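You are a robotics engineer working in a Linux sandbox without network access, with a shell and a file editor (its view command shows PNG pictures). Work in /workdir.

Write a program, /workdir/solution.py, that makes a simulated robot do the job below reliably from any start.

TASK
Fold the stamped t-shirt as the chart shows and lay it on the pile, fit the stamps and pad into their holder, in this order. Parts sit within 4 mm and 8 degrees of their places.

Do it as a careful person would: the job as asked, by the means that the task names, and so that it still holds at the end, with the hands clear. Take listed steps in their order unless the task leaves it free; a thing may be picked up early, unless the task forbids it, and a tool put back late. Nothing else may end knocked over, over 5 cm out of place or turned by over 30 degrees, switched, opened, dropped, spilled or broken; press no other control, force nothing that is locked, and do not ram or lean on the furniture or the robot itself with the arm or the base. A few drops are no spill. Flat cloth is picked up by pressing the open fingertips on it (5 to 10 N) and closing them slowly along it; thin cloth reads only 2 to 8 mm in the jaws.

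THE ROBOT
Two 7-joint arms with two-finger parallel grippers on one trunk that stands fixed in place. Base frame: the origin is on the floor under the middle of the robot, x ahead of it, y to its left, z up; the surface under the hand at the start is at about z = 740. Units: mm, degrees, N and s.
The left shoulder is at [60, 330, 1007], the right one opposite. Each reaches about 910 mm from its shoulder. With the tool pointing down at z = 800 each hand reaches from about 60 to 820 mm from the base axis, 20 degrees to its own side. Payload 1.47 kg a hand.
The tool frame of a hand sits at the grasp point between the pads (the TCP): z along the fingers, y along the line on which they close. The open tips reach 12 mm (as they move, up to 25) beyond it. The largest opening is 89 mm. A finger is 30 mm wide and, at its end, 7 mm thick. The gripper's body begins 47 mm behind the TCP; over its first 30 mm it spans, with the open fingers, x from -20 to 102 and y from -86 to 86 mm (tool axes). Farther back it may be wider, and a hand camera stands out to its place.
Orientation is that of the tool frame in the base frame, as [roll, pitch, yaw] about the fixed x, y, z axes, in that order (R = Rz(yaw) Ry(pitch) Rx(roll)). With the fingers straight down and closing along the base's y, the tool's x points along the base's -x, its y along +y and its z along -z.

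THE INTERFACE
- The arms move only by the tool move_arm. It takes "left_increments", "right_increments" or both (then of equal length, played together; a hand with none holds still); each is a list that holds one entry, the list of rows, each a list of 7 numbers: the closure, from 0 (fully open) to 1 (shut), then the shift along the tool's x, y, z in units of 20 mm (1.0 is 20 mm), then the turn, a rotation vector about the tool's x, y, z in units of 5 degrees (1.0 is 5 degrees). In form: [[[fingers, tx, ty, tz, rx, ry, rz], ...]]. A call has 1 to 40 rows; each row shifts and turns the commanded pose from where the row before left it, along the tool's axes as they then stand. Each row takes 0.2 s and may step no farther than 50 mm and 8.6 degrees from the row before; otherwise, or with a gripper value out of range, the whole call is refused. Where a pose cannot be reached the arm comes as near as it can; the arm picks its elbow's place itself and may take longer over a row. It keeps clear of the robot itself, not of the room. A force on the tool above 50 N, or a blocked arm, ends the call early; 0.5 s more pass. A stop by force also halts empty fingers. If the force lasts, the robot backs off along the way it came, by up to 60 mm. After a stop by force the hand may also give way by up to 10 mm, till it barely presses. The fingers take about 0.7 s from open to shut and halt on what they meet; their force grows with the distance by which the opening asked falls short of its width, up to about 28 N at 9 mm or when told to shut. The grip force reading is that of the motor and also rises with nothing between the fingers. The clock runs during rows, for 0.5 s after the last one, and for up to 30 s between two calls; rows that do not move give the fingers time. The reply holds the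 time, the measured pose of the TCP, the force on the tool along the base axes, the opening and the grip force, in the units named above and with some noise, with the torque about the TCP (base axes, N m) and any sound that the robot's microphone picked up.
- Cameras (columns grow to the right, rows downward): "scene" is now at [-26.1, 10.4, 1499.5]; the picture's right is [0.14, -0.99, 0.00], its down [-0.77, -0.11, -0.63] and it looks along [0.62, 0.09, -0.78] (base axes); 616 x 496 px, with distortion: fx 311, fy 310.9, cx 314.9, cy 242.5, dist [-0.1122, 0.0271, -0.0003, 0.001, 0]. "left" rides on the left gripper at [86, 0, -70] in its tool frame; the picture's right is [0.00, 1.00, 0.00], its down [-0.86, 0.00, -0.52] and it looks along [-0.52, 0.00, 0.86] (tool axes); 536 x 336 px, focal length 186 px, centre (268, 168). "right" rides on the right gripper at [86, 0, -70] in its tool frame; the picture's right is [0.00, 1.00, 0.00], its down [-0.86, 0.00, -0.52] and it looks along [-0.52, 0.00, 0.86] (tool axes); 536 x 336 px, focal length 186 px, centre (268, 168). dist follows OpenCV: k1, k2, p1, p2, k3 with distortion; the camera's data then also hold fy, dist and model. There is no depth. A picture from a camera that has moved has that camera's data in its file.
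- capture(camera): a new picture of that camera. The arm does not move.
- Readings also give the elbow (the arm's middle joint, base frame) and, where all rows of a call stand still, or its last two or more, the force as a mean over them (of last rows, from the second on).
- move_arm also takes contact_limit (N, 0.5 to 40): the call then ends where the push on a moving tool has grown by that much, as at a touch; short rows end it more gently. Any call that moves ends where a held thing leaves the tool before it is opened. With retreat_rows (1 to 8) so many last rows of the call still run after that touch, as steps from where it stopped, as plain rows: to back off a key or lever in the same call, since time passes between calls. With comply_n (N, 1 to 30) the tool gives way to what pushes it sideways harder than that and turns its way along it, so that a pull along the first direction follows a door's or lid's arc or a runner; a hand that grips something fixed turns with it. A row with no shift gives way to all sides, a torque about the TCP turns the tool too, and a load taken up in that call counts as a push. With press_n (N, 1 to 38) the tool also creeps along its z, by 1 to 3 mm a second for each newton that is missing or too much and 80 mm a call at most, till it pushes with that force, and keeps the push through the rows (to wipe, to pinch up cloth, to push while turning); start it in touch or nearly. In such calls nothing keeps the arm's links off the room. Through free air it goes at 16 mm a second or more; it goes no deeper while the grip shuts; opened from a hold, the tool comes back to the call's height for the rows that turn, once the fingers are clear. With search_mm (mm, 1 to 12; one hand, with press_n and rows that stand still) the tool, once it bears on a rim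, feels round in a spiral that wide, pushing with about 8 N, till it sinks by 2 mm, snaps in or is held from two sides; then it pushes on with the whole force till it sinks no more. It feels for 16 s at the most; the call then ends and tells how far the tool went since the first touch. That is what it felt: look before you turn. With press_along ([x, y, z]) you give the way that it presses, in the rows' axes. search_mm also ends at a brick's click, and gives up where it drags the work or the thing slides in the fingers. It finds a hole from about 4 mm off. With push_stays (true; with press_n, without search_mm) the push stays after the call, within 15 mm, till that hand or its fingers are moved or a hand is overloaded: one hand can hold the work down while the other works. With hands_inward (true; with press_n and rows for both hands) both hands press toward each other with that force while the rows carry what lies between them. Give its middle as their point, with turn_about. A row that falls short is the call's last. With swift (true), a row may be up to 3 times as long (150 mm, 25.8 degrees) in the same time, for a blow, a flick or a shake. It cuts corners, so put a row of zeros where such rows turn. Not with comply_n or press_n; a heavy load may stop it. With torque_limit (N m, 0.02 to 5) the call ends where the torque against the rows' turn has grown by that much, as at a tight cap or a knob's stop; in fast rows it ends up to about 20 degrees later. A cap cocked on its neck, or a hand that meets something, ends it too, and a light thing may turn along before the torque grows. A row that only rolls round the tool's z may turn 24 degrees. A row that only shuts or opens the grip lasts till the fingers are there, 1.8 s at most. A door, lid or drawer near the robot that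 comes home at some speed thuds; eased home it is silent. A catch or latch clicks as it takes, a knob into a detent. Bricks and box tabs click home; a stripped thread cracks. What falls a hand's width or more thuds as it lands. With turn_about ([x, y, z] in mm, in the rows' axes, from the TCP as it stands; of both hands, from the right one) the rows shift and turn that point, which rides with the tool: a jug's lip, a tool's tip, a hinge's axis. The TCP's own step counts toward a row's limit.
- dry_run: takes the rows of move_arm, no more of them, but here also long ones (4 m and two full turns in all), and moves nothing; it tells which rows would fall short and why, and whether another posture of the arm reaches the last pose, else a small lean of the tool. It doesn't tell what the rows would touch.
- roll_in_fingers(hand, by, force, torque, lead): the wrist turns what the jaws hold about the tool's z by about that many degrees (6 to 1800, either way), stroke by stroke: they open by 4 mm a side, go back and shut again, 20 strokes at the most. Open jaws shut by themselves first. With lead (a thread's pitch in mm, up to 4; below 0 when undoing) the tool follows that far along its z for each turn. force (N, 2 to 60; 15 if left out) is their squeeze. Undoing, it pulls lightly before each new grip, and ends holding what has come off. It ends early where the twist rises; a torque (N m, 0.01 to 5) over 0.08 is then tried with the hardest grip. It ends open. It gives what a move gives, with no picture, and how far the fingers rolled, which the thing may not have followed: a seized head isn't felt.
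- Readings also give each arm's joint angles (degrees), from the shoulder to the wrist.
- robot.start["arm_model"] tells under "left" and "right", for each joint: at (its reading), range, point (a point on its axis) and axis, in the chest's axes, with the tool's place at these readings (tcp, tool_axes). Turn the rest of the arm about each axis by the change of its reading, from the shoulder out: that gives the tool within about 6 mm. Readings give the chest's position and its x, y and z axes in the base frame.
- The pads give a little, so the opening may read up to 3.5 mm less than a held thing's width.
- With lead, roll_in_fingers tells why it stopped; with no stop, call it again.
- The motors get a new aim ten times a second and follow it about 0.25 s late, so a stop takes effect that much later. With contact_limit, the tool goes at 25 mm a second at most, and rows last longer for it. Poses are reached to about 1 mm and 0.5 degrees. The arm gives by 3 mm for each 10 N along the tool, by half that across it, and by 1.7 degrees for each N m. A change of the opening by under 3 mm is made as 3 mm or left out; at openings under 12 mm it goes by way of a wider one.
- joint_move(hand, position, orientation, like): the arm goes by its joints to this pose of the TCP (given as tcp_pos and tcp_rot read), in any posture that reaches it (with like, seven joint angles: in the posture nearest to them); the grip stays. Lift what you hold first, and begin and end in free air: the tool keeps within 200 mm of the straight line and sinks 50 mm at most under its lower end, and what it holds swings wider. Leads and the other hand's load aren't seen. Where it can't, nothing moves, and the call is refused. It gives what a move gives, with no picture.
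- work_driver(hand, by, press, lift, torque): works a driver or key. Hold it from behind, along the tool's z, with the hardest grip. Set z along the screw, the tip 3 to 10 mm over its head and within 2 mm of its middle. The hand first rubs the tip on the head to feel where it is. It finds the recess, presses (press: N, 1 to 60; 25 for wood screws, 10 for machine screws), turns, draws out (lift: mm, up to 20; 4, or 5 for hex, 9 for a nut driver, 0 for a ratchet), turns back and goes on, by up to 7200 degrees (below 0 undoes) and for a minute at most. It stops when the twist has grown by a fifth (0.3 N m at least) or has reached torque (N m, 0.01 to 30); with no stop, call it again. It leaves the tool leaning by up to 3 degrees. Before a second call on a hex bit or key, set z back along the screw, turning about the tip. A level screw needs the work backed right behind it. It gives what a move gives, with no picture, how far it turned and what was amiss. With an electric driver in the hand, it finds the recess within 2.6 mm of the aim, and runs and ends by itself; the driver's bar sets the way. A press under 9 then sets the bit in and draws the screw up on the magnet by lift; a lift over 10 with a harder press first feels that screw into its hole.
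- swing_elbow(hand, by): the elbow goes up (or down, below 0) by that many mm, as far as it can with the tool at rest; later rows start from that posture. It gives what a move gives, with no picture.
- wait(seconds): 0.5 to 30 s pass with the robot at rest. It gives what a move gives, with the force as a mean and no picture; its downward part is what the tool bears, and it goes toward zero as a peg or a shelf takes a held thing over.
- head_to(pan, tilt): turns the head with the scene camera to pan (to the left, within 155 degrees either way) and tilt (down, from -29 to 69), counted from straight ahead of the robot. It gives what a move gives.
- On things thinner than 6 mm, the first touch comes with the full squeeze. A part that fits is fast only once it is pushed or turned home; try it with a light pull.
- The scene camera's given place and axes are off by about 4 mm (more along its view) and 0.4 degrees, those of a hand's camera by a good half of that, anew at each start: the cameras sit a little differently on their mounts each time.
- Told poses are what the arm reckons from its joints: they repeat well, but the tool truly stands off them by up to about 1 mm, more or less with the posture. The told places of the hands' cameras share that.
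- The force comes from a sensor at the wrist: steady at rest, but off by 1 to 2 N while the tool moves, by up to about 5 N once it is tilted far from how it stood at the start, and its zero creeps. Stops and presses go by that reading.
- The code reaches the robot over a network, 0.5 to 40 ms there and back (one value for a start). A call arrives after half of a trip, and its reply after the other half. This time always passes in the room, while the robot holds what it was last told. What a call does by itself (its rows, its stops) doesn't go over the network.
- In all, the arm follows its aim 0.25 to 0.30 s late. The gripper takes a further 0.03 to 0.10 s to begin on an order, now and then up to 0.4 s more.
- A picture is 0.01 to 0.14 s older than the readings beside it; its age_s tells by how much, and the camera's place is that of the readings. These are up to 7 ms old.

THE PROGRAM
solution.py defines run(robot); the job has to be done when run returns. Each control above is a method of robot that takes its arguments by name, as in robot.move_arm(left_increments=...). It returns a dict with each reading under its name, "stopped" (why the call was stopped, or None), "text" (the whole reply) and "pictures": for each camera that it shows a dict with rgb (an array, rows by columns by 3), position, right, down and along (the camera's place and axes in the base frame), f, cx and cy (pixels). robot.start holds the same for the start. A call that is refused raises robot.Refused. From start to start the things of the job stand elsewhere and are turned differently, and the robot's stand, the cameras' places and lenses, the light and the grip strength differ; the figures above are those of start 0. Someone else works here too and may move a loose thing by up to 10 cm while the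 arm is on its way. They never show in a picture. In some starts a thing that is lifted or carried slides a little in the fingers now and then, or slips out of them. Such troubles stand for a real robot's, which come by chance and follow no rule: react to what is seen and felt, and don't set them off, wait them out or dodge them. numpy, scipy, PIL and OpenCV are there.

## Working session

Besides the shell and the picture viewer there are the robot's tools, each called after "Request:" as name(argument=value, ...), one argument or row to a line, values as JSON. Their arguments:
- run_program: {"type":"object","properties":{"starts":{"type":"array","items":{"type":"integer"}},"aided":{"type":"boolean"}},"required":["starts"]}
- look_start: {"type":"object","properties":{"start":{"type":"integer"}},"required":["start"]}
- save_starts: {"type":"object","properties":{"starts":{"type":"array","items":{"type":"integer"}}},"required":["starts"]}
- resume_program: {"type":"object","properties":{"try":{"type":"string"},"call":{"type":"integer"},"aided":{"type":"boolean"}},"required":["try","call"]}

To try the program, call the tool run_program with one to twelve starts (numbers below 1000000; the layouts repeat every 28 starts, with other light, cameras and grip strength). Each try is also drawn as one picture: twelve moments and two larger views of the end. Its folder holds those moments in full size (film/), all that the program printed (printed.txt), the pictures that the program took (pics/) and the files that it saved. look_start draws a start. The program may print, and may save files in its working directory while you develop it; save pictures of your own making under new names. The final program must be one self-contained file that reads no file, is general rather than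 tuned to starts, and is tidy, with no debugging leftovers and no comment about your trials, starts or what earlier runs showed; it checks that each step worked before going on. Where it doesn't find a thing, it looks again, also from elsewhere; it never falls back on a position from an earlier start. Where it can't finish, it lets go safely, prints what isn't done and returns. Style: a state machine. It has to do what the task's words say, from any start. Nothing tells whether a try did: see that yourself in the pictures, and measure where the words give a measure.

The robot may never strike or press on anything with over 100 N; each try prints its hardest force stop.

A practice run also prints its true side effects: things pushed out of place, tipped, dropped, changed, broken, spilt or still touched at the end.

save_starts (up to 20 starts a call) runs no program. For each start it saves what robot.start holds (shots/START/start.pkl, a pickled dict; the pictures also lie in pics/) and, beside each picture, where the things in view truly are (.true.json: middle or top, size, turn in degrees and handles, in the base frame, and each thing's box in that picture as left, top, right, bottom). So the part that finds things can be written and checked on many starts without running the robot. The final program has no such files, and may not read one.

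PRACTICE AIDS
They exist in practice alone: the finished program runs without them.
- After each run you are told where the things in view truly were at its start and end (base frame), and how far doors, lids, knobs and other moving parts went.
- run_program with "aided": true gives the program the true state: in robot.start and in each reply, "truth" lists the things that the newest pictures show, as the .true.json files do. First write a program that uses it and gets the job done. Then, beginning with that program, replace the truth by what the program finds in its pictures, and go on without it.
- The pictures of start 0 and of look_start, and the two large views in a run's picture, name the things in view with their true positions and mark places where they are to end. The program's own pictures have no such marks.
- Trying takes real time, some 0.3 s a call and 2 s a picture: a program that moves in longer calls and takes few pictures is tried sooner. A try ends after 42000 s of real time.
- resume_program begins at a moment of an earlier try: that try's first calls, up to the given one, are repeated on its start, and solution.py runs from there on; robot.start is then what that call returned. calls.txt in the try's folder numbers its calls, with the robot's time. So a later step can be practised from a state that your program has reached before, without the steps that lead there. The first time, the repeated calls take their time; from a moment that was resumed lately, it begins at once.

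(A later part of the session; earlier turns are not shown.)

View /workdir/tmp/m0.png

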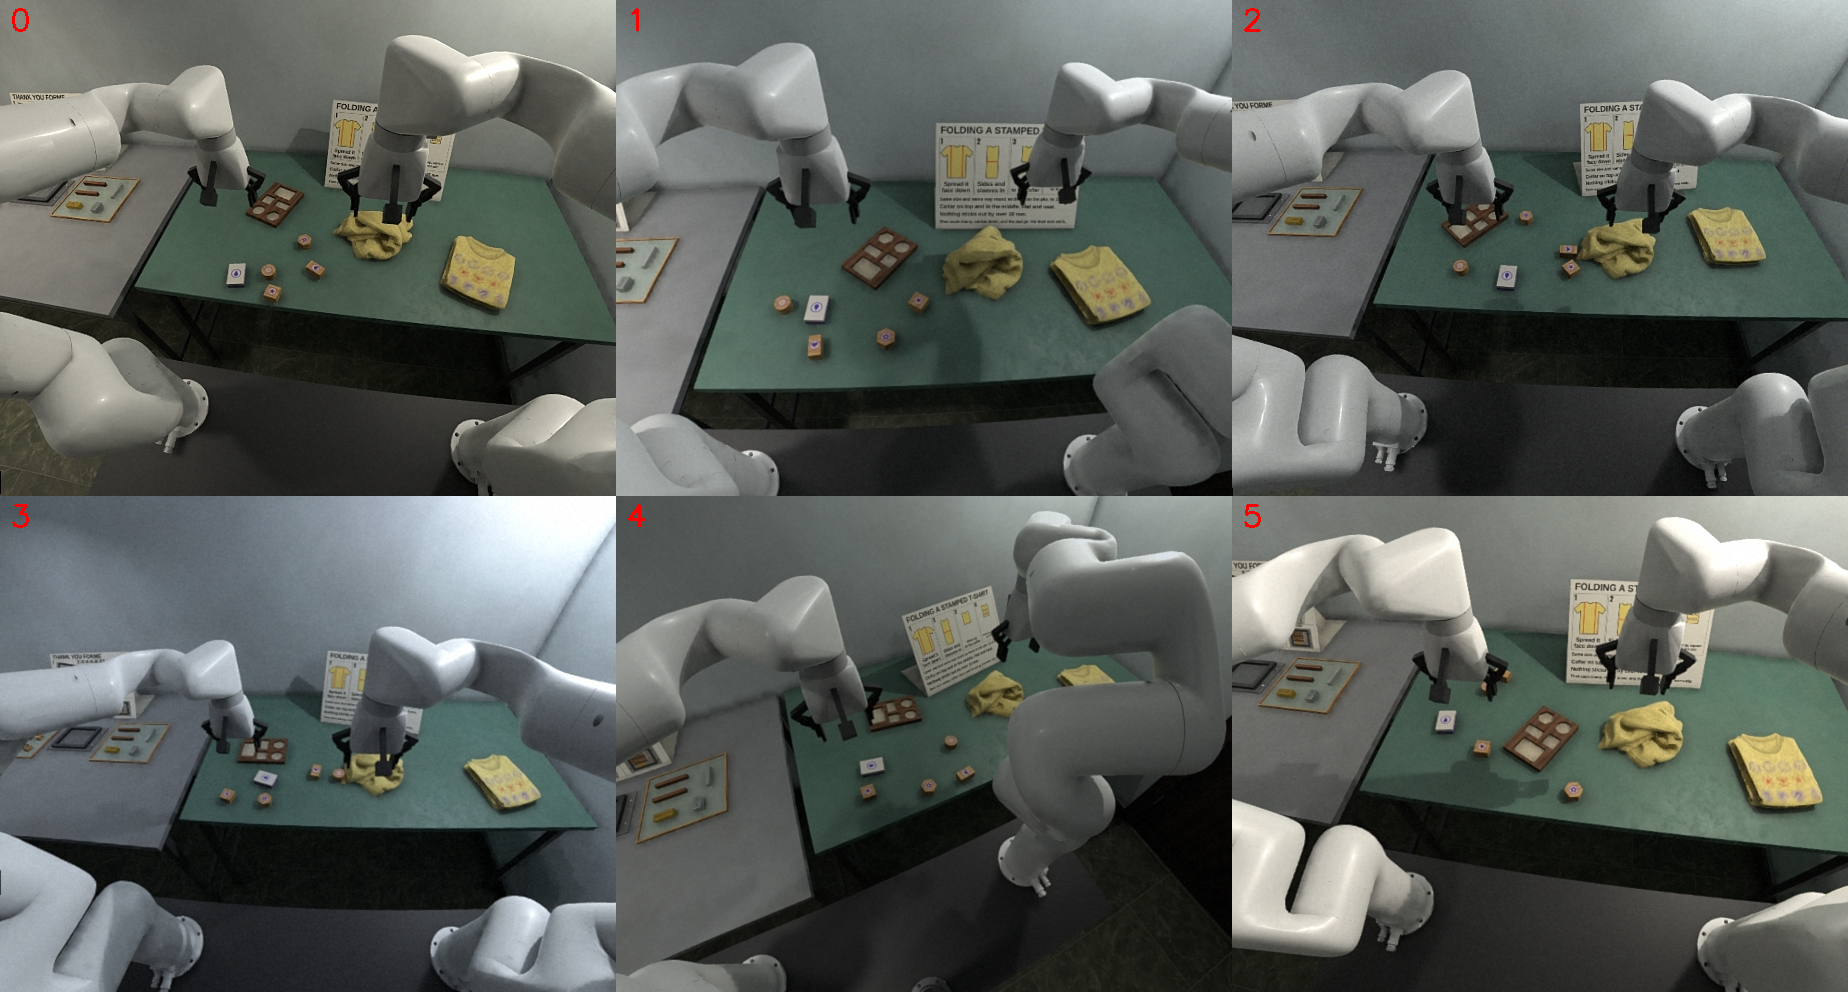

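View /workdir/tmp/m6.png

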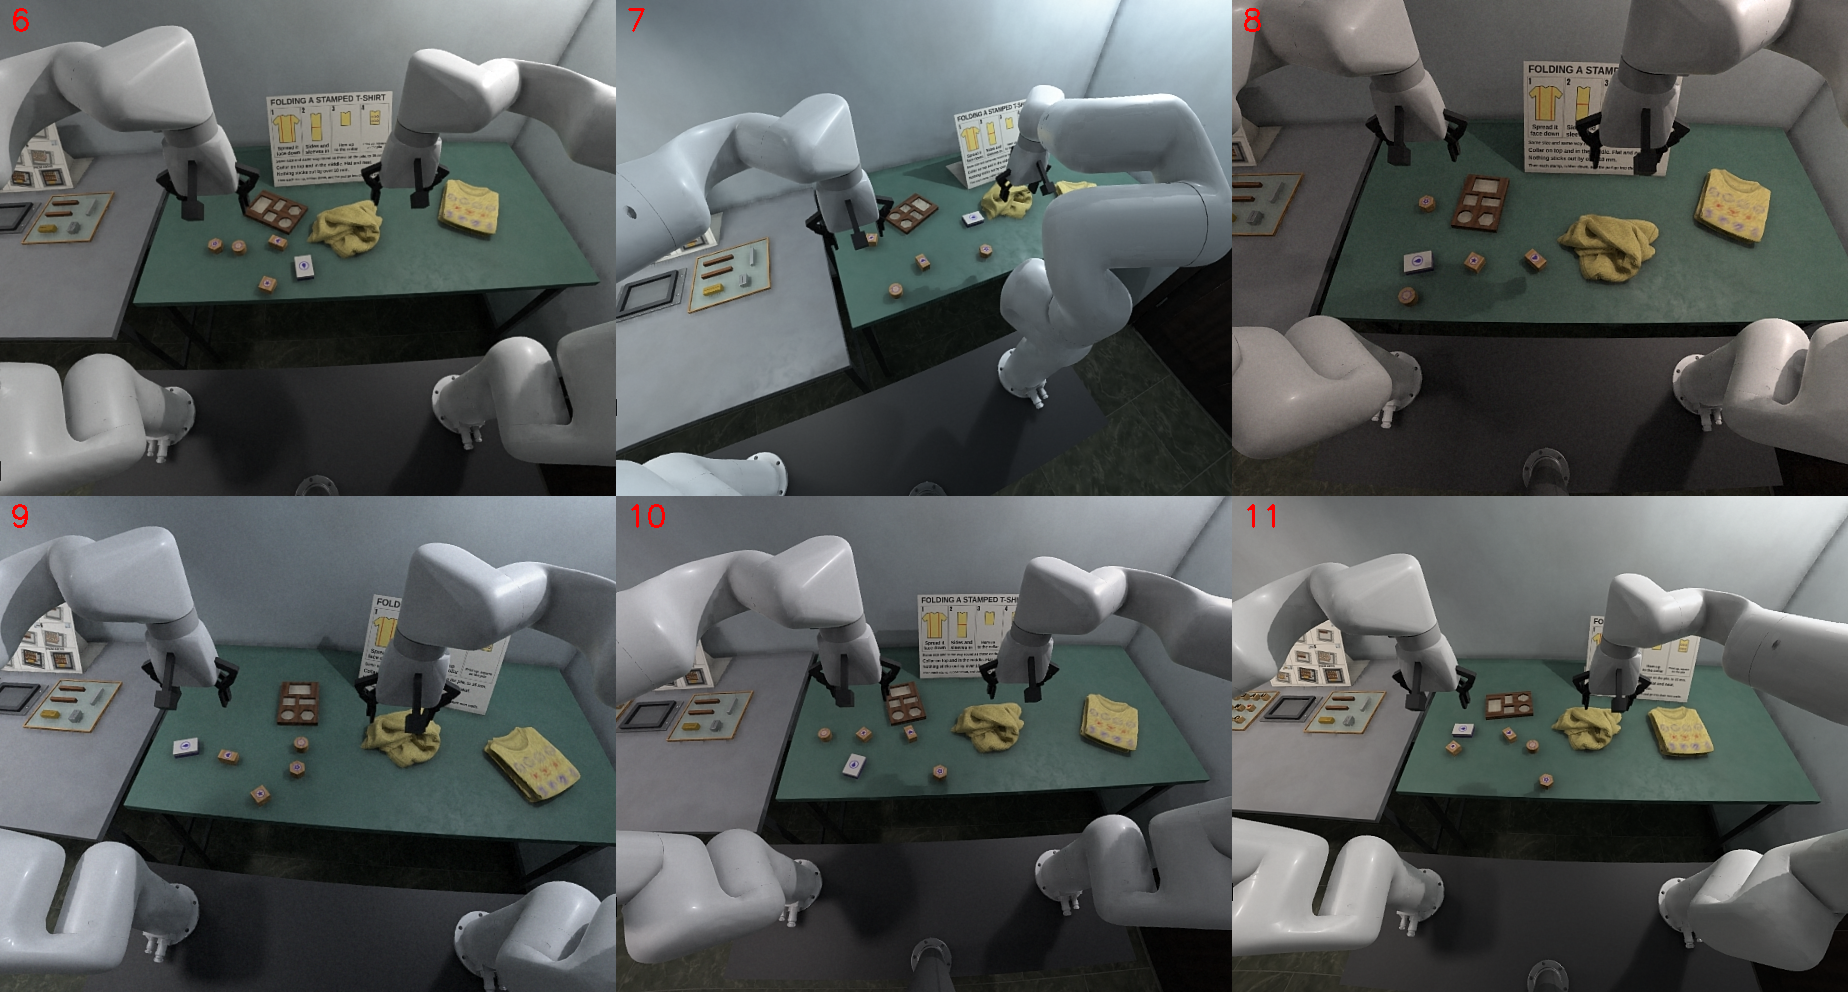

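View /workdir/tmp/m12.png

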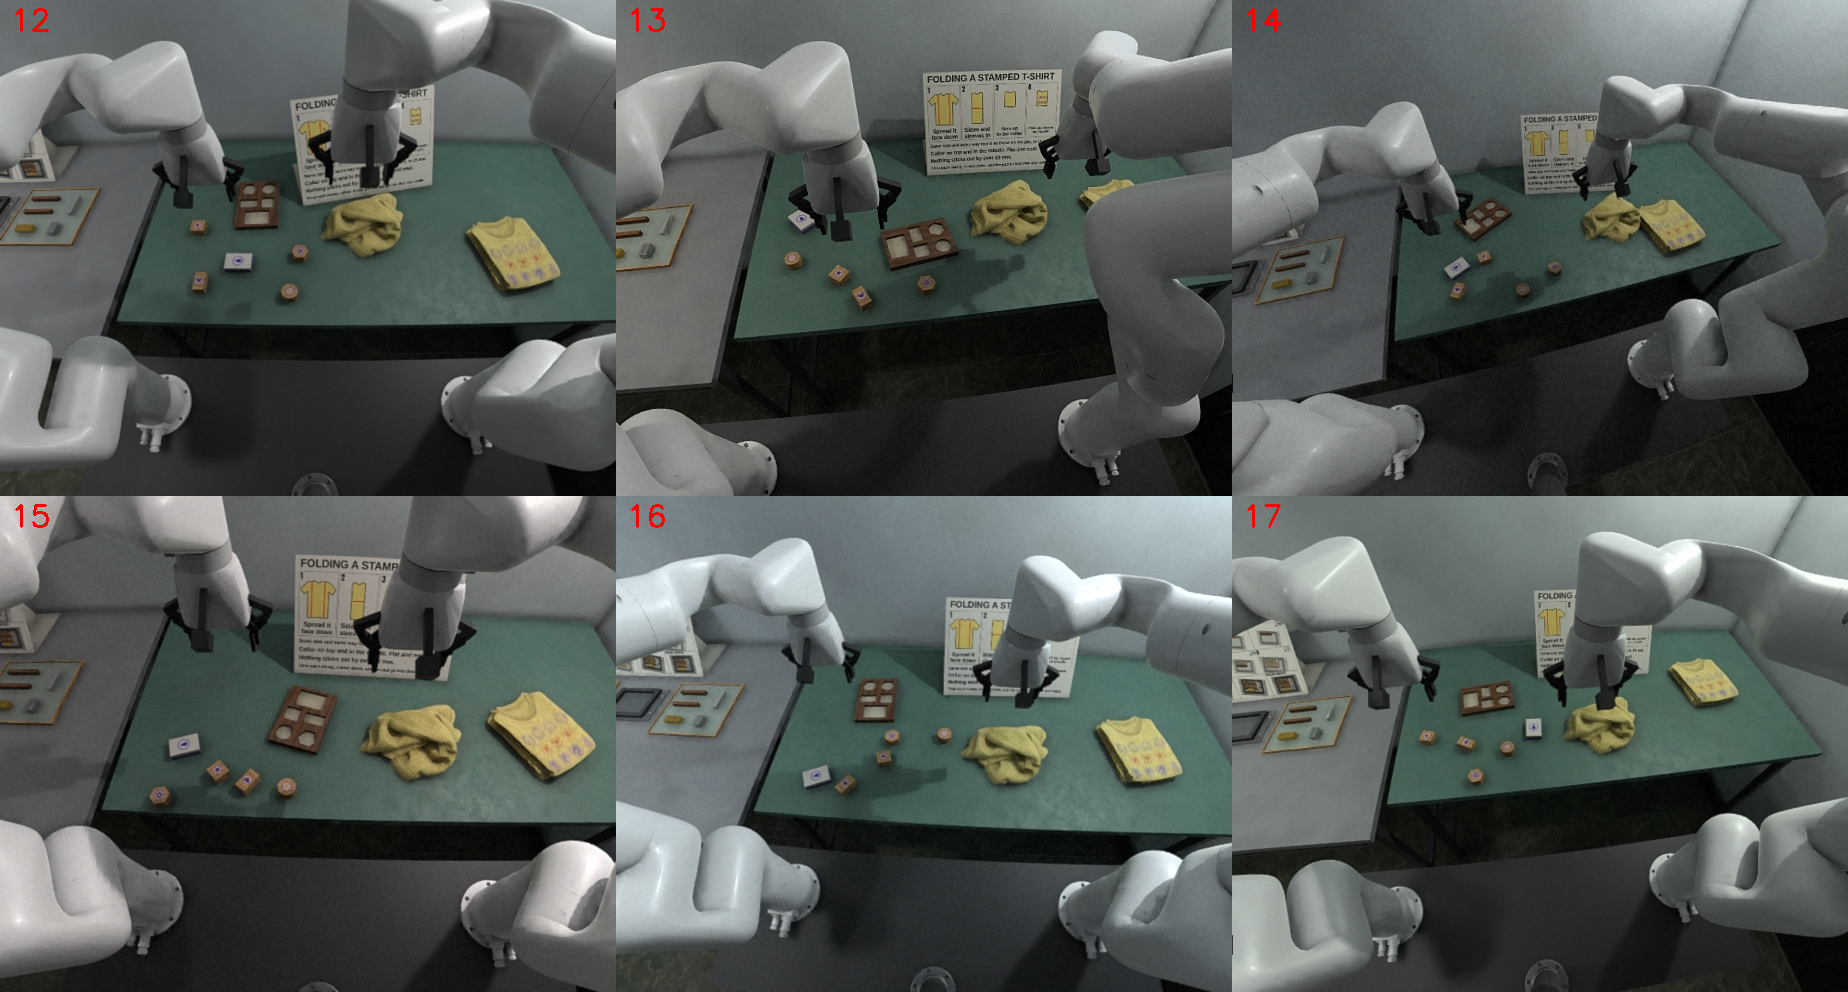

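View /workdir/tmp/m18.png

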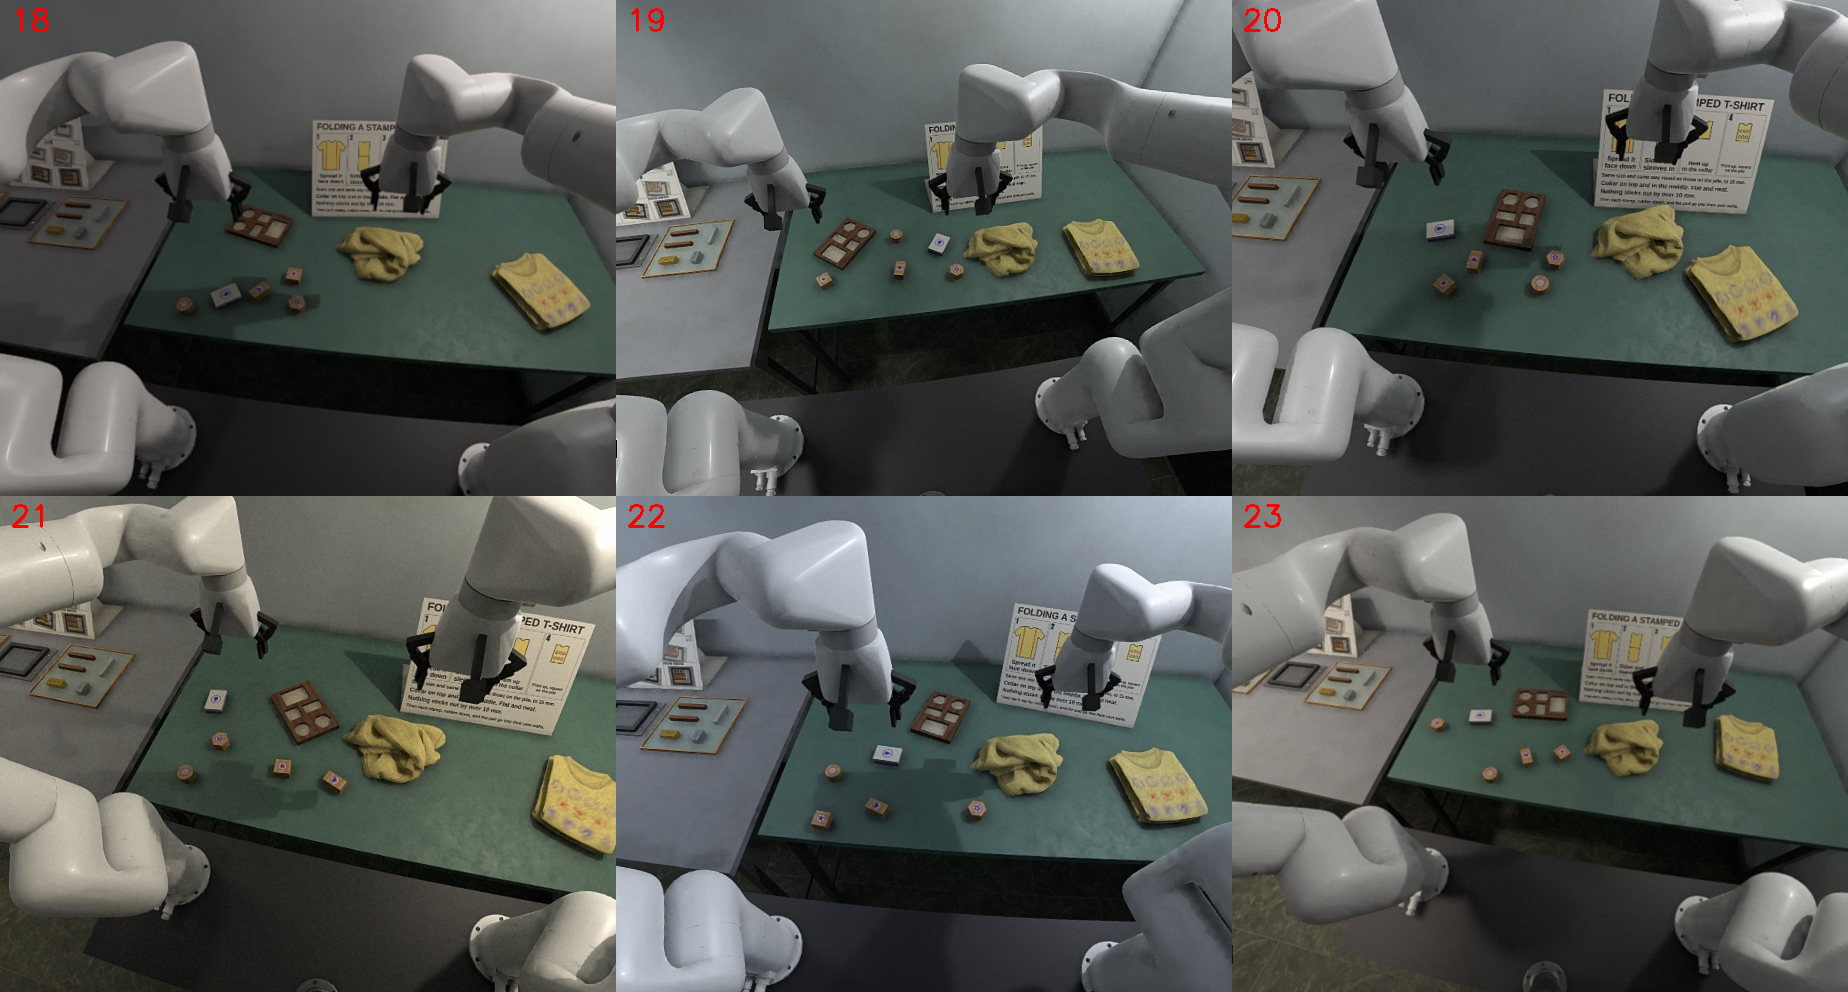

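View /workdir/tmp/m24.png

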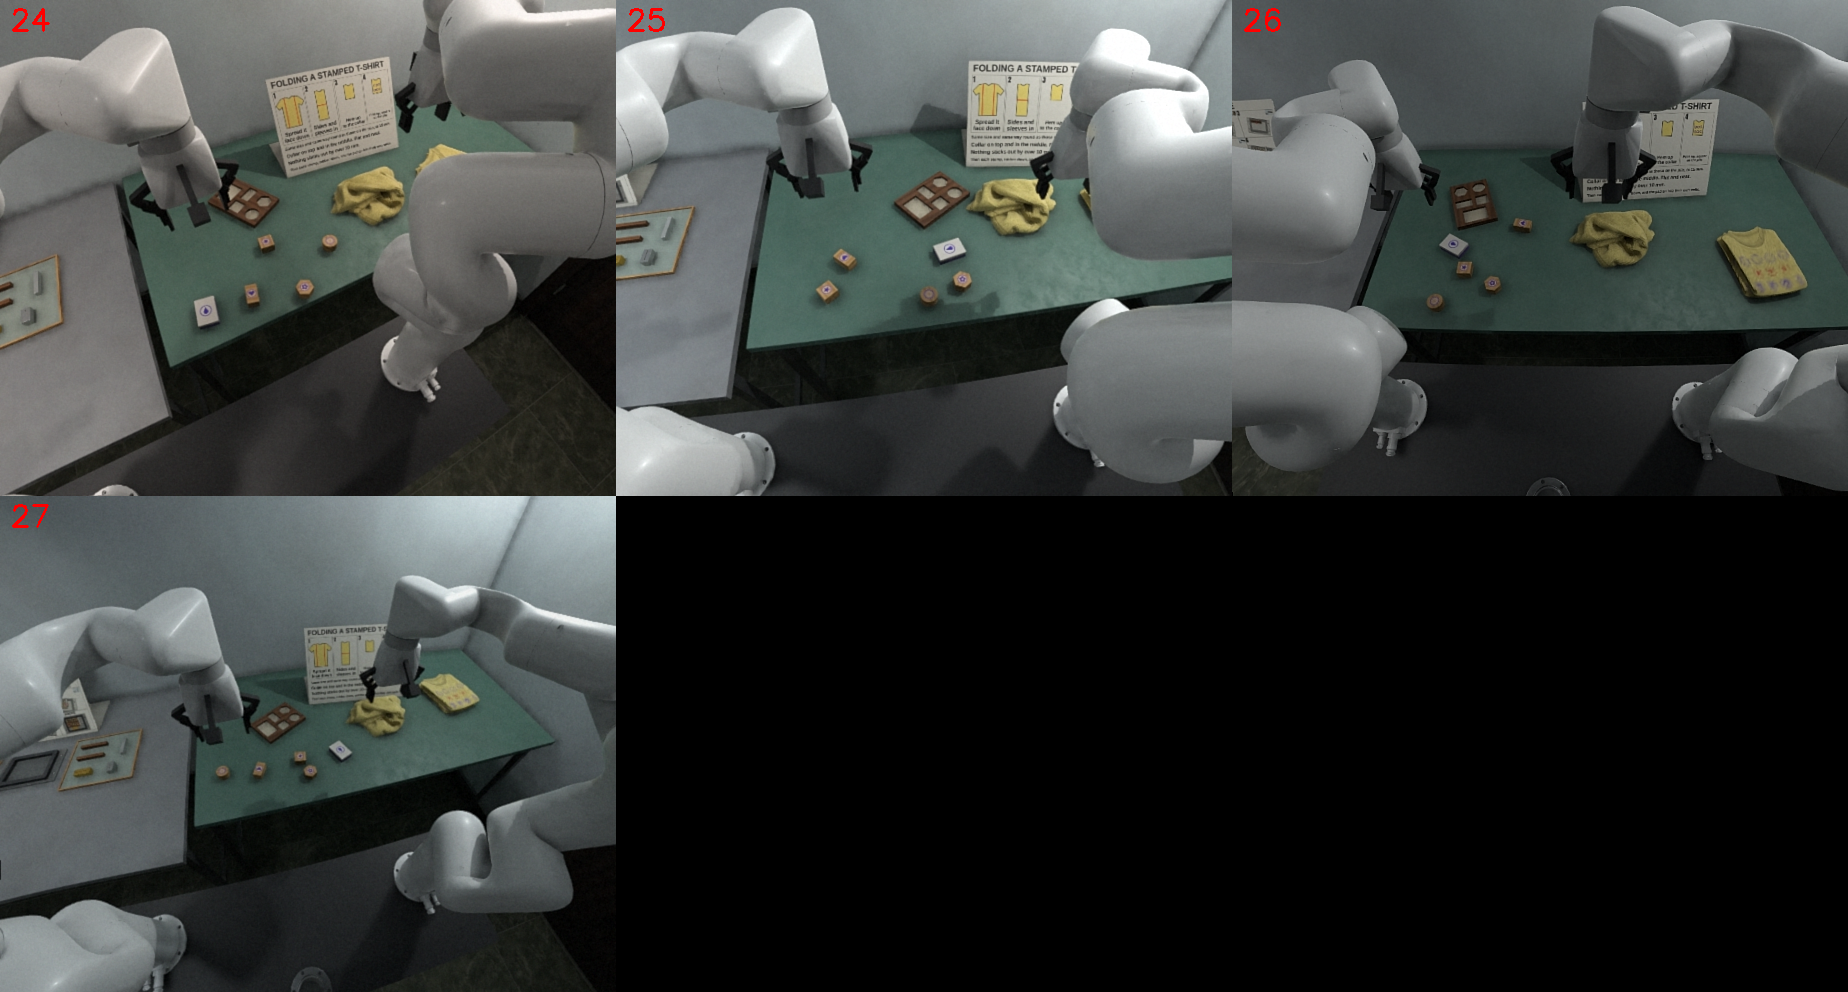

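```bash
cd /workdir && mkdir -p dev && cat > dev/base.py <<'E'
import math, time
import numpy as np
import cv2
from scipy.spatial.transform import Rotation as Rot

def rpy(r):
    return Rot.from_euler('xyz', r, degrees=True).as_matrix()

def down(yaw=0.0, tilt=0.0):
    """Fingers down; yaw 0 closes along base y with the camera toward the robot; tilt swings the fingers forward."""
    return (Rot.from_euler('z', yaw, degrees=True) * Rot.from_euler('y', 180 - tilt, degrees=True)).as_matrix()

class Arms:
    def __init__(s, robot):
        s.r = robot
        s.last = robot.start
        s.grip = {h: max(0.0, min(1.0, 1 - robot.start[h + '_opening'] / 88.7)) for h in ('left', 'right')}
        for h in s.grip:
            if s.grip[h] > 0.85: s.grip[h] = 1.0
    def pose(s, h):
        return np.array(s.last[h + '_tcp_pos'], float), rpy(s.last[h + '_tcp_rot'])
    def rows(s, h, pts):
        p, R = s.pose(h)
        out = []
        for q, Q, g in pts:
            d = R.T @ (q - p) / 20
            w = Rot.from_matrix(R.T @ Q).as_rotvec(degrees=True) / 5
            out.append([float(g), *map(float, d), *map(float, w)])
            p, R = q, Q
        return out
    def line(s, p, R, q, Q, g, n):
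        w = Rot.from_matrix(R.T @ Q).as_rotvec()
        return [(p + (q - p) * (i / n), R @ Rot.from_rotvec(w * i / n).as_matrix(), g) for i in range(1, n + 1)]
    def play(s, paths, **kw):
        n = max(len(v) for v in paths.values())
        for v in paths.values():
            v += [v[-1]] * (n - len(v))
        for i in range(0, n, 40):
            args = {h + '_increments': [s.rows(h, v[i:i + 40])] for h, v in paths.items()}
            s.last = s.r.move_arm(**args, **kw)
            for h, v in paths.items():
                s.grip[h] = v[min(i + 39, n - 1)][2]
            if s.last['stopped']:
                print('stopped:', s.last['stopped'])
                break
        return s.last
    def go(s, step=40, turn=7, **hands):
        """hands: left=[(pos, R, grip), ...] waypoints, played in step."""
        kw = {k: hands.pop(k) for k in list(hands) if k not in ('left', 'right')}
        hands = {h: (v if isinstance(v, list) else [v]) for h, v in hands.items()}
        cur = {h: s.pose(h) for h in hands}
        paths = {h: [] for h in hands}
        for k in range(max(len(v) for v in hands.values())):
            n = 1; tg = {}
            for h, v in hands.items():
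                w = tuple(v[min(k, len(v) - 1)]) + (None, None)
                p, R = cur[h]
                q = p if w[0] is None else np.array(w[0], float)
                Q = R if w[1] is None else w[1]
                g = (paths[h][-1][2] if paths[h] else s.grip[h]) if w[2] is None else w[2]
                tg[h] = (q, Q, g)
                n = max(n, math.ceil(np.linalg.norm(q - p) / step), math.ceil(np.degrees(Rot.from_matrix(R.T @ Q).magnitude()) / turn))
            for h in hands:
                paths[h] += s.line(*cur[h], *tg[h], n)
                cur[h] = tg[h][:2]
        return s.play(paths, **kw)
    def say(s, tag=''):
        L = s.last
        print(tag, 't', L['t'], *[f"| {h[0]} {L[h+'_tcp_pos']} {L[h+'_tcp_rot']} F{L[h+'_contact_force']} o{L[h+'_opening']} g{L[h+'_grasp_force']}" for h in ('left', 'right')])
    def truth(s, name, rep=None):
        return [t for t in ((rep or s.last).get('truth') or []) if name in t['name']]
E
cat > dev/e1.py <<'E'
def run(robot):
    A = Arms(robot)
    print(robot.start.get('truth'))
    t0=time.time()
    r = A.go(left=([300, 450, 1050], down(0)), right=([640, -275, 960], down(0, 30)))
    print(r['text']); print(r.keys(), r['pictures'].keys(), time.time()-t0)
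    r = robot.capture(camera='right'); print(r['text']); print(r.keys(), r['pictures'].keys(), time.time()-t0)
    A.go(right=([680, -275, 880], down(0, 70)))
    A.say()
    robot.capture(camera='right')
    A.go(right=[([570, -275, 960], down(0, 30)), ([620, -185, 900], down(0, 0))])
    A.say()
    robot.capture(camera='right')
    A.go(right=([520, -477, 880], down(0, 0)))
    robot.capture(camera='right')
    A.go(right=([300, -600, 1000], down(0, 0)), left=([640, 97, 850], down(0, 0)))
    robot.capture(camera='left')
    A.go(left=([480, 280, 850], down(0, 0)))
    robot.capture(camera='left')
    A.go(left=([300, 600, 1000], down(0, 0)))
    r = robot.capture(camera='scene')
    print(r['truth'])
    A.say()
    print(time.time()-t0)
E
cat dev/base.py dev/e1.py > solution.py
```

```text
(no output)
```

Request:
run_program(
  starts=[1],
  aided=true,
)

```text
start 1: the program ran to its end; ended at 21 s after 14 calls; force stops 0; side effects: none; picture: runs/004_start1/film.png
truly, at the start (base frame, mm): stamped t-shirt middle [570.0, -185.0, 766.0], its own corners (two of the hem, then the upper outer ends) [[589.0, -183.0, 741.0], [535.0, -145.0, 741.0], [500.0, -121.0, 745.0], [661.0, -224.0, 741.0]], the middle of its top edge [523.0, -80.0, 741.0], 24% lying open; stamp holder middle [605.0, 97.0, 748.0], turned 142.0 degrees; round fabric stamp middle [451.0, 331.0, 754.0], turned 98.0 degrees; square fabric stamp middle [446.0, -4.0, 754.0], turned 147.0 degrees; hexagon fabric stamp middle [352.0, 72.0, 754.0], turned -92.0 degrees; oblong fabric stamp middle [336.0, 232.0, 754.0], turned -83.0 degrees; fabric ink pad middle [438.0, 244.0, 751.0], turned 87.0 degrees; folding chart middle [797.0, -275.0, 873.0], turned -92.0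 degrees; folded t-shirt middle [483.0, -477.0, 771.0], turned -75.0 degrees; folded t-shirt middle [493.0, -465.0, 750.0], turned -77.0 degrees
truly, at the end (base frame, mm): stamped t-shirt middle [570.0, -184.0, 766.0], its own corners (two of the hem, then the upper outer ends) [[589.0, -183.0, 741.0], [535.0, -145.0, 741.0], [500.0, -121.0, 745.0], [661.0, -224.0, 741.0]], the middle of its top edge [523.0, -80.0, 741.0], 24% lying open; stamp holder middle [605.0, 97.0, 748.0], turned 142.0 degrees; round fabric stamp middle [451.0, 331.0, 754.0], turned 98.0 degrees; square fabric stamp middle [446.0, -4.0, 754.0], turned 147.0 degrees; hexagon fabric stamp middle [352.0, 72.0, 754.0], turned -92.0 degrees; oblong fabric stamp middle [336.0, 232.0, 754.0], turned -83.0 degrees; fabric ink pad middle [438.0, 244.0, 751.0], turned 87.0 degrees; folded t-shirt middle [483.0, -477.0, 771.0], turned -75.0 degrees; folded t-shirt middle [493.0, -465.0, 750.0], turned -77.0 degrees; side bar middle [623.0, 775.0, 752.0], turned 0.0 degrees
 angles', 'right_elbow', "left joints allow a turn about the tool's z of", "right joints allow a turn about the tool's z of", 'chest position', 'chest axes', 'head pan, tilt', 'truth', 'pictures']) dict_keys([]) 8.134594202041626
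taken
dict_keys(['stopped', 'text', 'taken', 'truth', 'pictures']) dict_keys(['right']) 8.84449028968811
 t 5.2 | l [300.9, 449.3, 1051.4] [-180.0, 0.0, -179.9] F[0.1, -0.1, -0.1] o88.7 g0.0 | r [680.1, -275.3, 880.1] [179.7, 70.0, 180.0] F[-1.0, -0.4, -0.2] o88.7 g0.0
 t 8.5 | l [300.9, 449.4, 1051.4] [-180.0, 0.1, -179.9] F[0.0, 0.1, -0.1] o88.7 g0.0 | r [620.7, -184.4, 899.0] [-179.8, 0.0, 179.8] F[0.0, 0.1, 0.1] o88.7 g0.0
[{'name': 'stamped t-shirt', 'centre': [570.0, -184.0, 766.0], 'corners': [[454.0, -198.0, 745.0], [545.0, -282.0, 771.0], [698.0, -227.0, 747.0], [556.0, -71.0, 748.0]], 'top_z': 813.0, 'own_corners': [[589.0, -183.0, 741.0], [535.0, -145.0, 741.0], [500.0, -121.0, 745.0], [661.0, -224.0, 741.0]], 'lies_open': 0.24, 'neck': [523.0, -80.0, 741.0]}, {'name': 'stamp holder', 'centre': [605.0, 97.0, 748.0], 'size': [180.0, 124.0, 17.0], 'yaw': 142.0, 'tilt': 0, 'foot_top_z': [740.0, 757.0]}, {'name': 'round fabric stamp', 'centre': [451.0, 331.0, 754.0], 'size': [40.0, 40.0, 28.0], 'yaw': 98.0, 'tilt': 0, 'foot_top_z': [740.0, 768.0]}, {'name': 'square fabric stamp', 'centre': [446.0, -4.0, 754.0], 'size': [37.0, 37.0, 28.0], 'yaw': 147.0, 'tilt': 0, 'foot_top_z': [740.0, 768.0]}, {'name': 'hexagon fabric stamp', 'centre': [352.0, 72.0, 754.0], 'size': [39.0, 45.0, 28.0], 'yaw': -92.0, 'tilt': 0, 'foot_top_z': [740.0, 768.0]}, {'name': 'oblong fabric stamp', 'centre': [336.0, 232.0, 754.0], 'size': [28.0, 50.0, 28.0], 'yaw': -83.0, 'tilt': 0, 'foot_top_z': [740.0, 768.0]}, {'name': 'fabric ink pad', 'centre': [438.0, 244.0, 751.0], 'size': [48.0, 70.0, 22.0], 'yaw': 87.0, 'tilt': 0, 'foot_top_z': [740.0, 762.0]}, {'name': 'folded t-shirt', 'centre': [483.0, -477.0, 771.0], 'size': [189.0, 229.0, 21.0], 'yaw': -75.0, 'tilt': 0, 'foot_top_z': [761.0, 782.0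]}, {'name': 'folded t-shirt', 'centre': [493.0, -465.0, 750.0], 'size': [189.0, 229.0, 21.0], 'yaw': -77.0, 'tilt': 0, 'foot_top_z': [738.0, 762.0]}, {'name': 'side bar', 'centre': [623.0, 775.0, 752.0], 'size': [75.0, 12.0, 15.0], 'yaw': 0.0, 'tilt': 0, 'foot_top_z': [745.0, 760.0]}]
 t 20.6 | l [299.1, 598.5, 998.5] [-180.0, 0.1, -179.5] F[0.0, 0.1, 0.0] o88.7 g0.0 | r [301.0, -599.7, 1000.3] [179.8, 0.0, 179.9] F[-0.1, -0.2, 0.0] o88.7 g0.1
76.1592583656311
```

```bash
cd /workdir && ls runs/004_start1 runs/004_start1/pics runs/004_start1/film && cat runs/004_start1/calls.txt && grep -v "^\[{" runs/004_start1/printed.txt | cut -c1-400 | head -40; cat > tmp/tile.py <<'E'
import sys, cv2, numpy as np
out, sc, cols = sys.argv[1], float(sys.argv[2]), int(sys.argv[3])
ims=[cv2.resize(cv2.imread(f),None,fx=sc,fy=sc,interpolation=cv2.INTER_CUBIC if sc>1 else cv2.INTER_AREA) for f in sys.argv[4:]]
H=max(i.shape[0] for i in ims); W=max(i.shape[1] for i in ims)
rows=(len(ims)+cols-1)//cols
o=np.zeros((rows*H,cols*W,3),np.uint8)
for k,i in enumerate(ims):
    i=i.copy(); cv2.putText(i,sys.argv[4+k].split('/')[-1][:-4],(5,15),0,0.5,(0,0,255),1)
    o[k//cols*H:k//cols*H+i.shape[0],k%cols*W:k%cols*W+i.shape[1]]=i
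cv2.imwrite(out,o)
E
python3 tmp/tile.py tmp/a.png 1.6 2 $(ls runs/004_start1/pics/*.png | grep -v /000_ | grep -v scene)
```

```text
runs/004_start1:
calls.txt
film
film.png
pics
printed.txt
solution.py

runs/004_start1/film:
00_0s.png
01_0s.png
02_5s.png
03_5s.png
04_11s.png
05_11s.png
06_17s.png
07_17s.png
08_21s.png
09_21s.png
10_21s.png
11_21s.png

runs/004_start1/pics:
000_left.json
000_left.png
000_right.json
000_right.png
000_scene.json
000_scene.png
002_right.json
002_right.png
005_right.json
005_right.png
007_right.json
007_right.png
010_right.json
010_right.png
012_left.json
012_left.png
015_left.json
015_left.png
017_scene.json
017_scene.png
1 3.2 s move_arm
2 3.2 s capture
3 5.2 s move_arm
4 5.2 s capture
5 8.5 s move_arm
6 8.5 s capture
7 10.7 s move_arm
8 10.7 s capture
9 15.2 s move_arm
10 15.3 s capture
11 17.2 s move_arm
12 17.3 s capture
13 20.6 s move_arm
14 20.7 s capture
t: 3.2
left_tcp_pos: [301.0, 449.3, 1051.4]
left_tcp_rot: [-180.0, 0.0, 180.0]
left_contact_force: [-0.2, 0.0, 0.0]
left_wrist_torque: [-0.01, -0.04, 0.0]
left_opening: 88.7
left_grasp_force: 0.1
left_joint angles: [38.8, -60.9, -37.4, 135.5, -32.5, 98.0, -166.6]
left_elbow: [-103.9, 503.0, 1186.0]
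right_tcp_pos: [639.9, -275.1, 960.3]
right_tcp_rot: [180.0, 29.8, 179.9]
right_contact_force: [-0.3, -0.2, 0.0]
right_wrist_torque: [0.01, -0.04, 0.02]
right_opening: 88.7
right_grasp_force: 0.1
right_joint angles: [-66.6, 22.0, 76.2, 120.4, -48.1, 31.2, -140.0]
right_elbow: [155.1, -421.1, 1274.1]
left joints allow a turn about the tool's z of: [60.0, -360.0]
right joints allow a turn about the tool's z of: [340.0, -40.0]
chest position: [-0.1, 0.2, 1007.2]
chest axes: [[1.0, 0.0, 0.0], [0.0, 1.0, 0.0], [0.0, 0.0, 1.0]]
head pan, tilt: [-2.8, 48.0]
dict_keys(['stopped', 'text', 't', 'left_tcp_pos', 'left_tcp_rot', 'left_contact_force', 'left_wrist_torque', 'left_opening', 'left_grasp_force', 'left_joint angles', 'left_elbow', 'right_tcp_pos', 'right_tcp_rot', 'right_contact_force', 'right_wrist_torque', 'right_opening', 'right_grasp_force', 'right_joint angles', 'right_elbow', "left joints allow a turn about the tool's z of", "right joints a
taken
dict_keys(['stopped', 'text', 'taken', 'truth', 'pictures']) dict_keys(['right']) 8.84449028968811
 t 5.2 | l [300.9, 449.3, 1051.4] [-180.0, 0.0, -179.9] F[0.1, -0.1, -0.1] o88.7 g0.0 | r [680.1, -275.3, 880.1] [179.7, 70.0, 180.0] F[-1.0, -0.4, -0.2] o88.7 g0.0
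 t 8.5 | l [300.9, 449.4, 1051.4] [-180.0, 0.1, -179.9] F[0.0, 0.1, -0.1] o88.7 g0.0 | r [620.7, -184.4, 899.0] [-179.8, 0.0, 179.8] F[0.0, 0.1, 0.1] o88.7 g0.0
 t 20.6 | l [299.1, 598.5, 998.5] [-180.0, 0.1, -179.5] F[0.0, 0.1, 0.0] o88.7 g0.0 | r [301.0, -599.7, 1000.3] [179.8, 0.0, 179.9] F[-0.1, -0.2, 0.0] o88.7 g0.1
76.1592583656311
```

View /workdir/tmp/a.png

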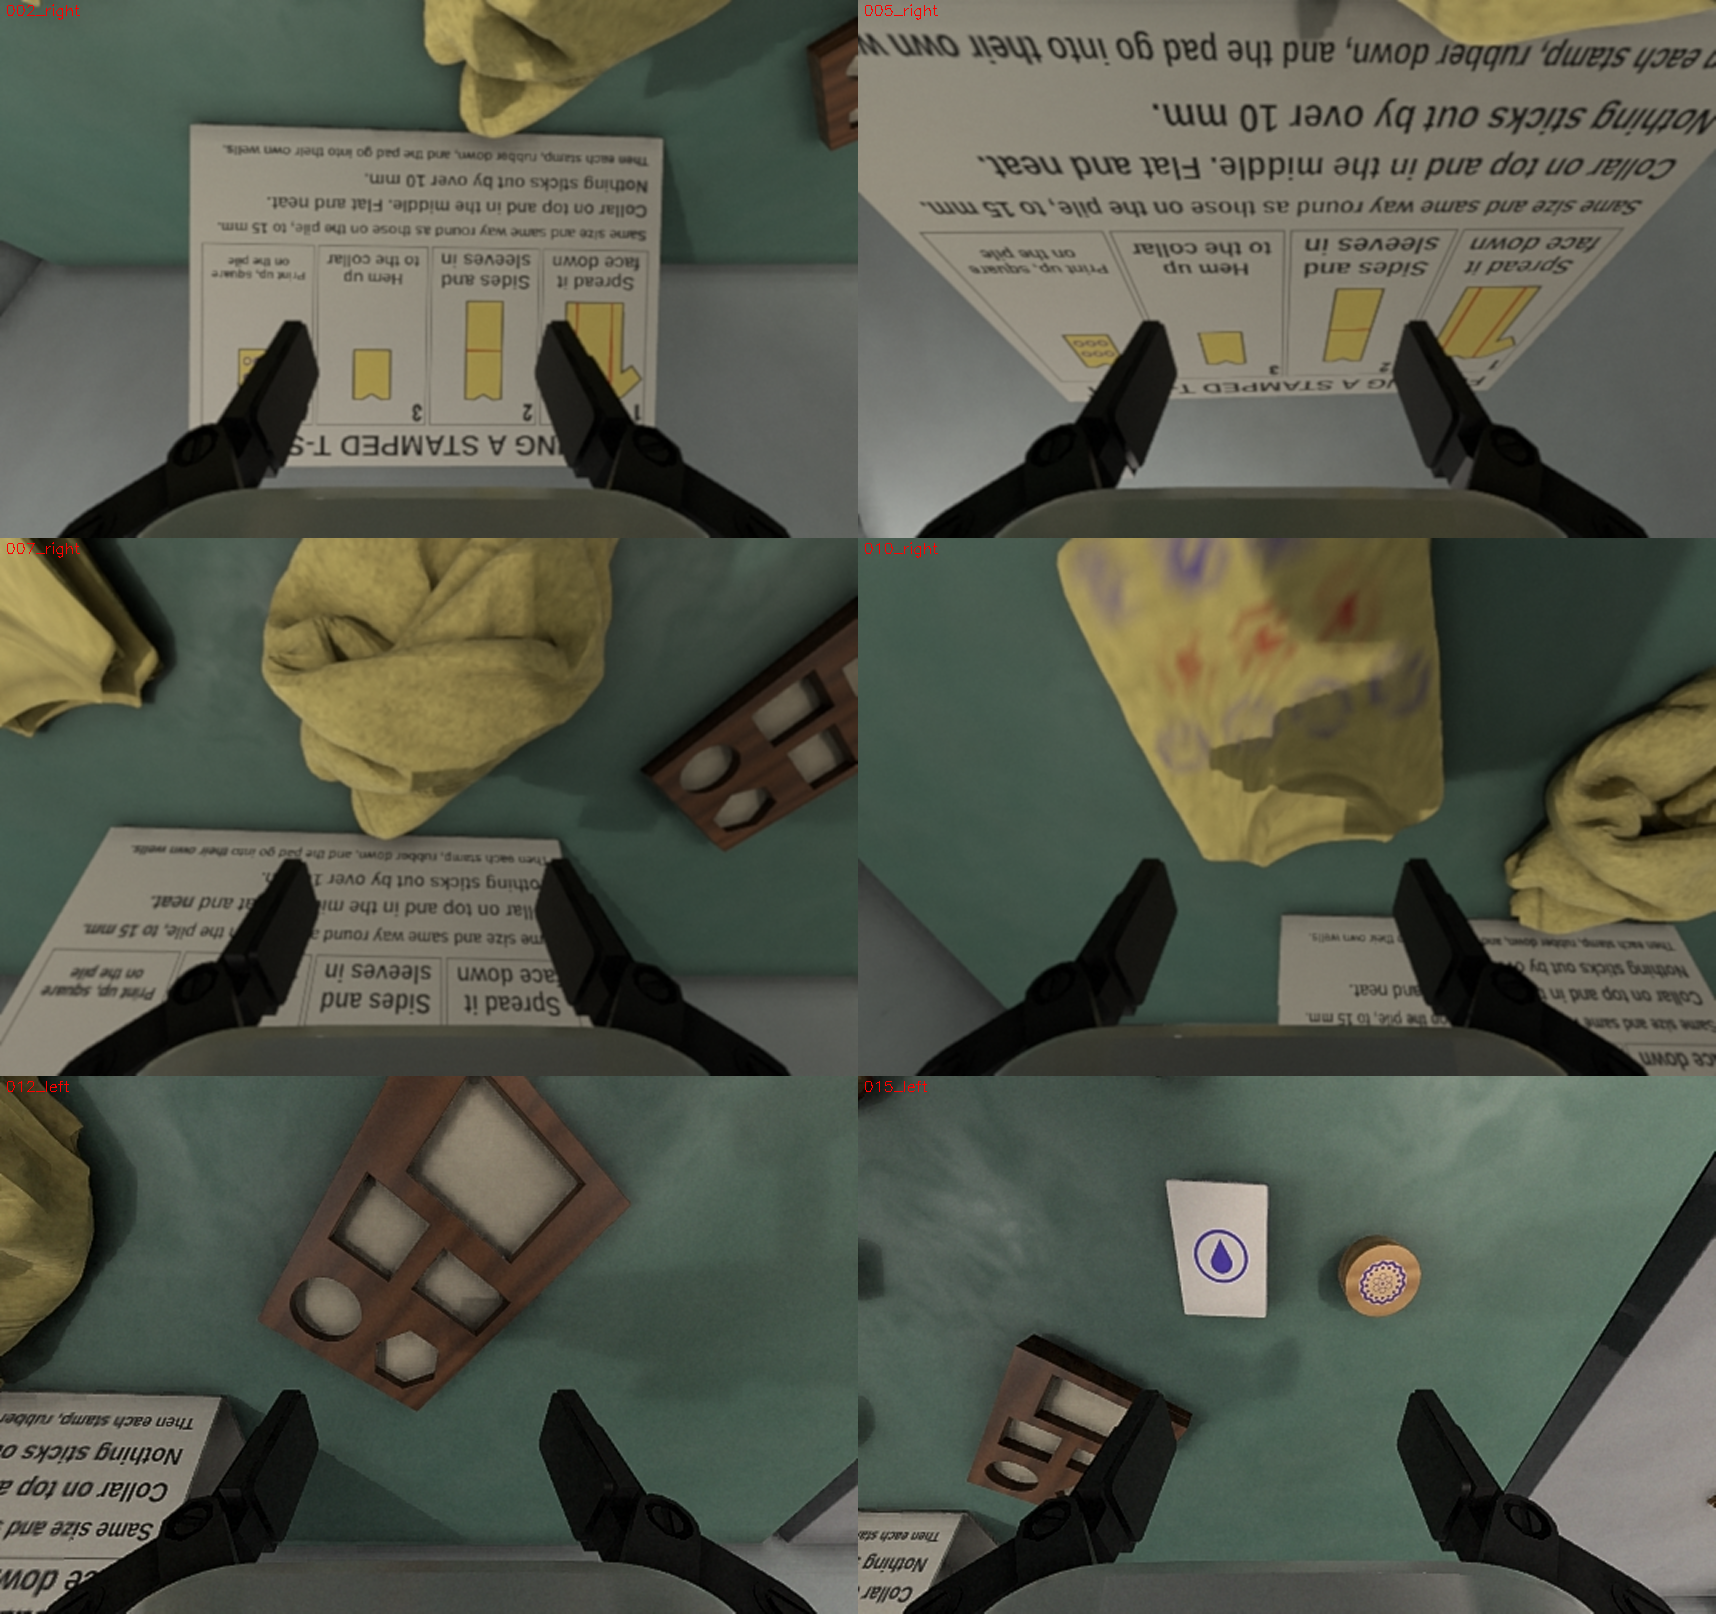

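```bash
cd /workdir
cat >> dev/base.py <<'E'

def tip(o):
    return 12 + 55 * math.cos(math.asin((o / 2 - 8.9) / 55)) - 42.04
def cl(o):
    return min(1.0, max(0.0, 1 - o / 88.7))
def shirt(A, rep=None):
    for t in A.truth('stamped', rep):
        print('   shirt', {k: t[k] for k in ('centre', 'own_corners', 'neck', 'top_z', 'lies_open') if k in t})
def snap(A, cam='scene'):
    r = A.r.capture(camera=cam); shirt(A, r); return r
def pinch(A, h, o0, n=8, force=7):
    rows = [[cl(o0)] + [0] * 6] * 3 + [[cl(o0 * (1 - i / n))] + [0] * 6 for i in range(1, n + 1)] + [[1] + [0] * 6]
    A.last = A.r.move_arm(**{h + '_increments': [rows]}, press_n=force); A.grip[h] = 1.0
    A.say('pinch'); print(A.last['stopped'], [l for l in A.last['text'].split('\n') if not l.startswith(('left', 'right', 'chest', 'head', 't:'))])
E
cat > dev/e2.py <<'E'
def run(robot):
    A = Arms(robot); t0=time.time()
    A.go(left=([300, 450, 1050], down(0)), right=[([672, -226, 900], down(0), cl(45)), ([672, -226, 800], down(0))])
    A.go(right=([672, -226, 755], down(0)), contact_limit=5); A.say('touch')
    pinch(A, 'right', 45)
    snap(A, 'right'); print(time.time()-t0)
    A.go(right=[([640, -226, 900], down(0)), ([500, -170, 1100], down(0))], step=30); A.say(); snap(A); print(time.time()-t0)
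    A.go(right=[([500, -150, 1400], down(0))], step=30); A.say(); snap(A); print(time.time()-t0)
    A.go(left=[([450, 200, 1050], down(-90, 55))]); A.say(); snap(A, 'left'); snap(A); print(time.time()-t0)
E
cat dev/base.py dev/e2.py > solution.py
```

```text
(no output)
```

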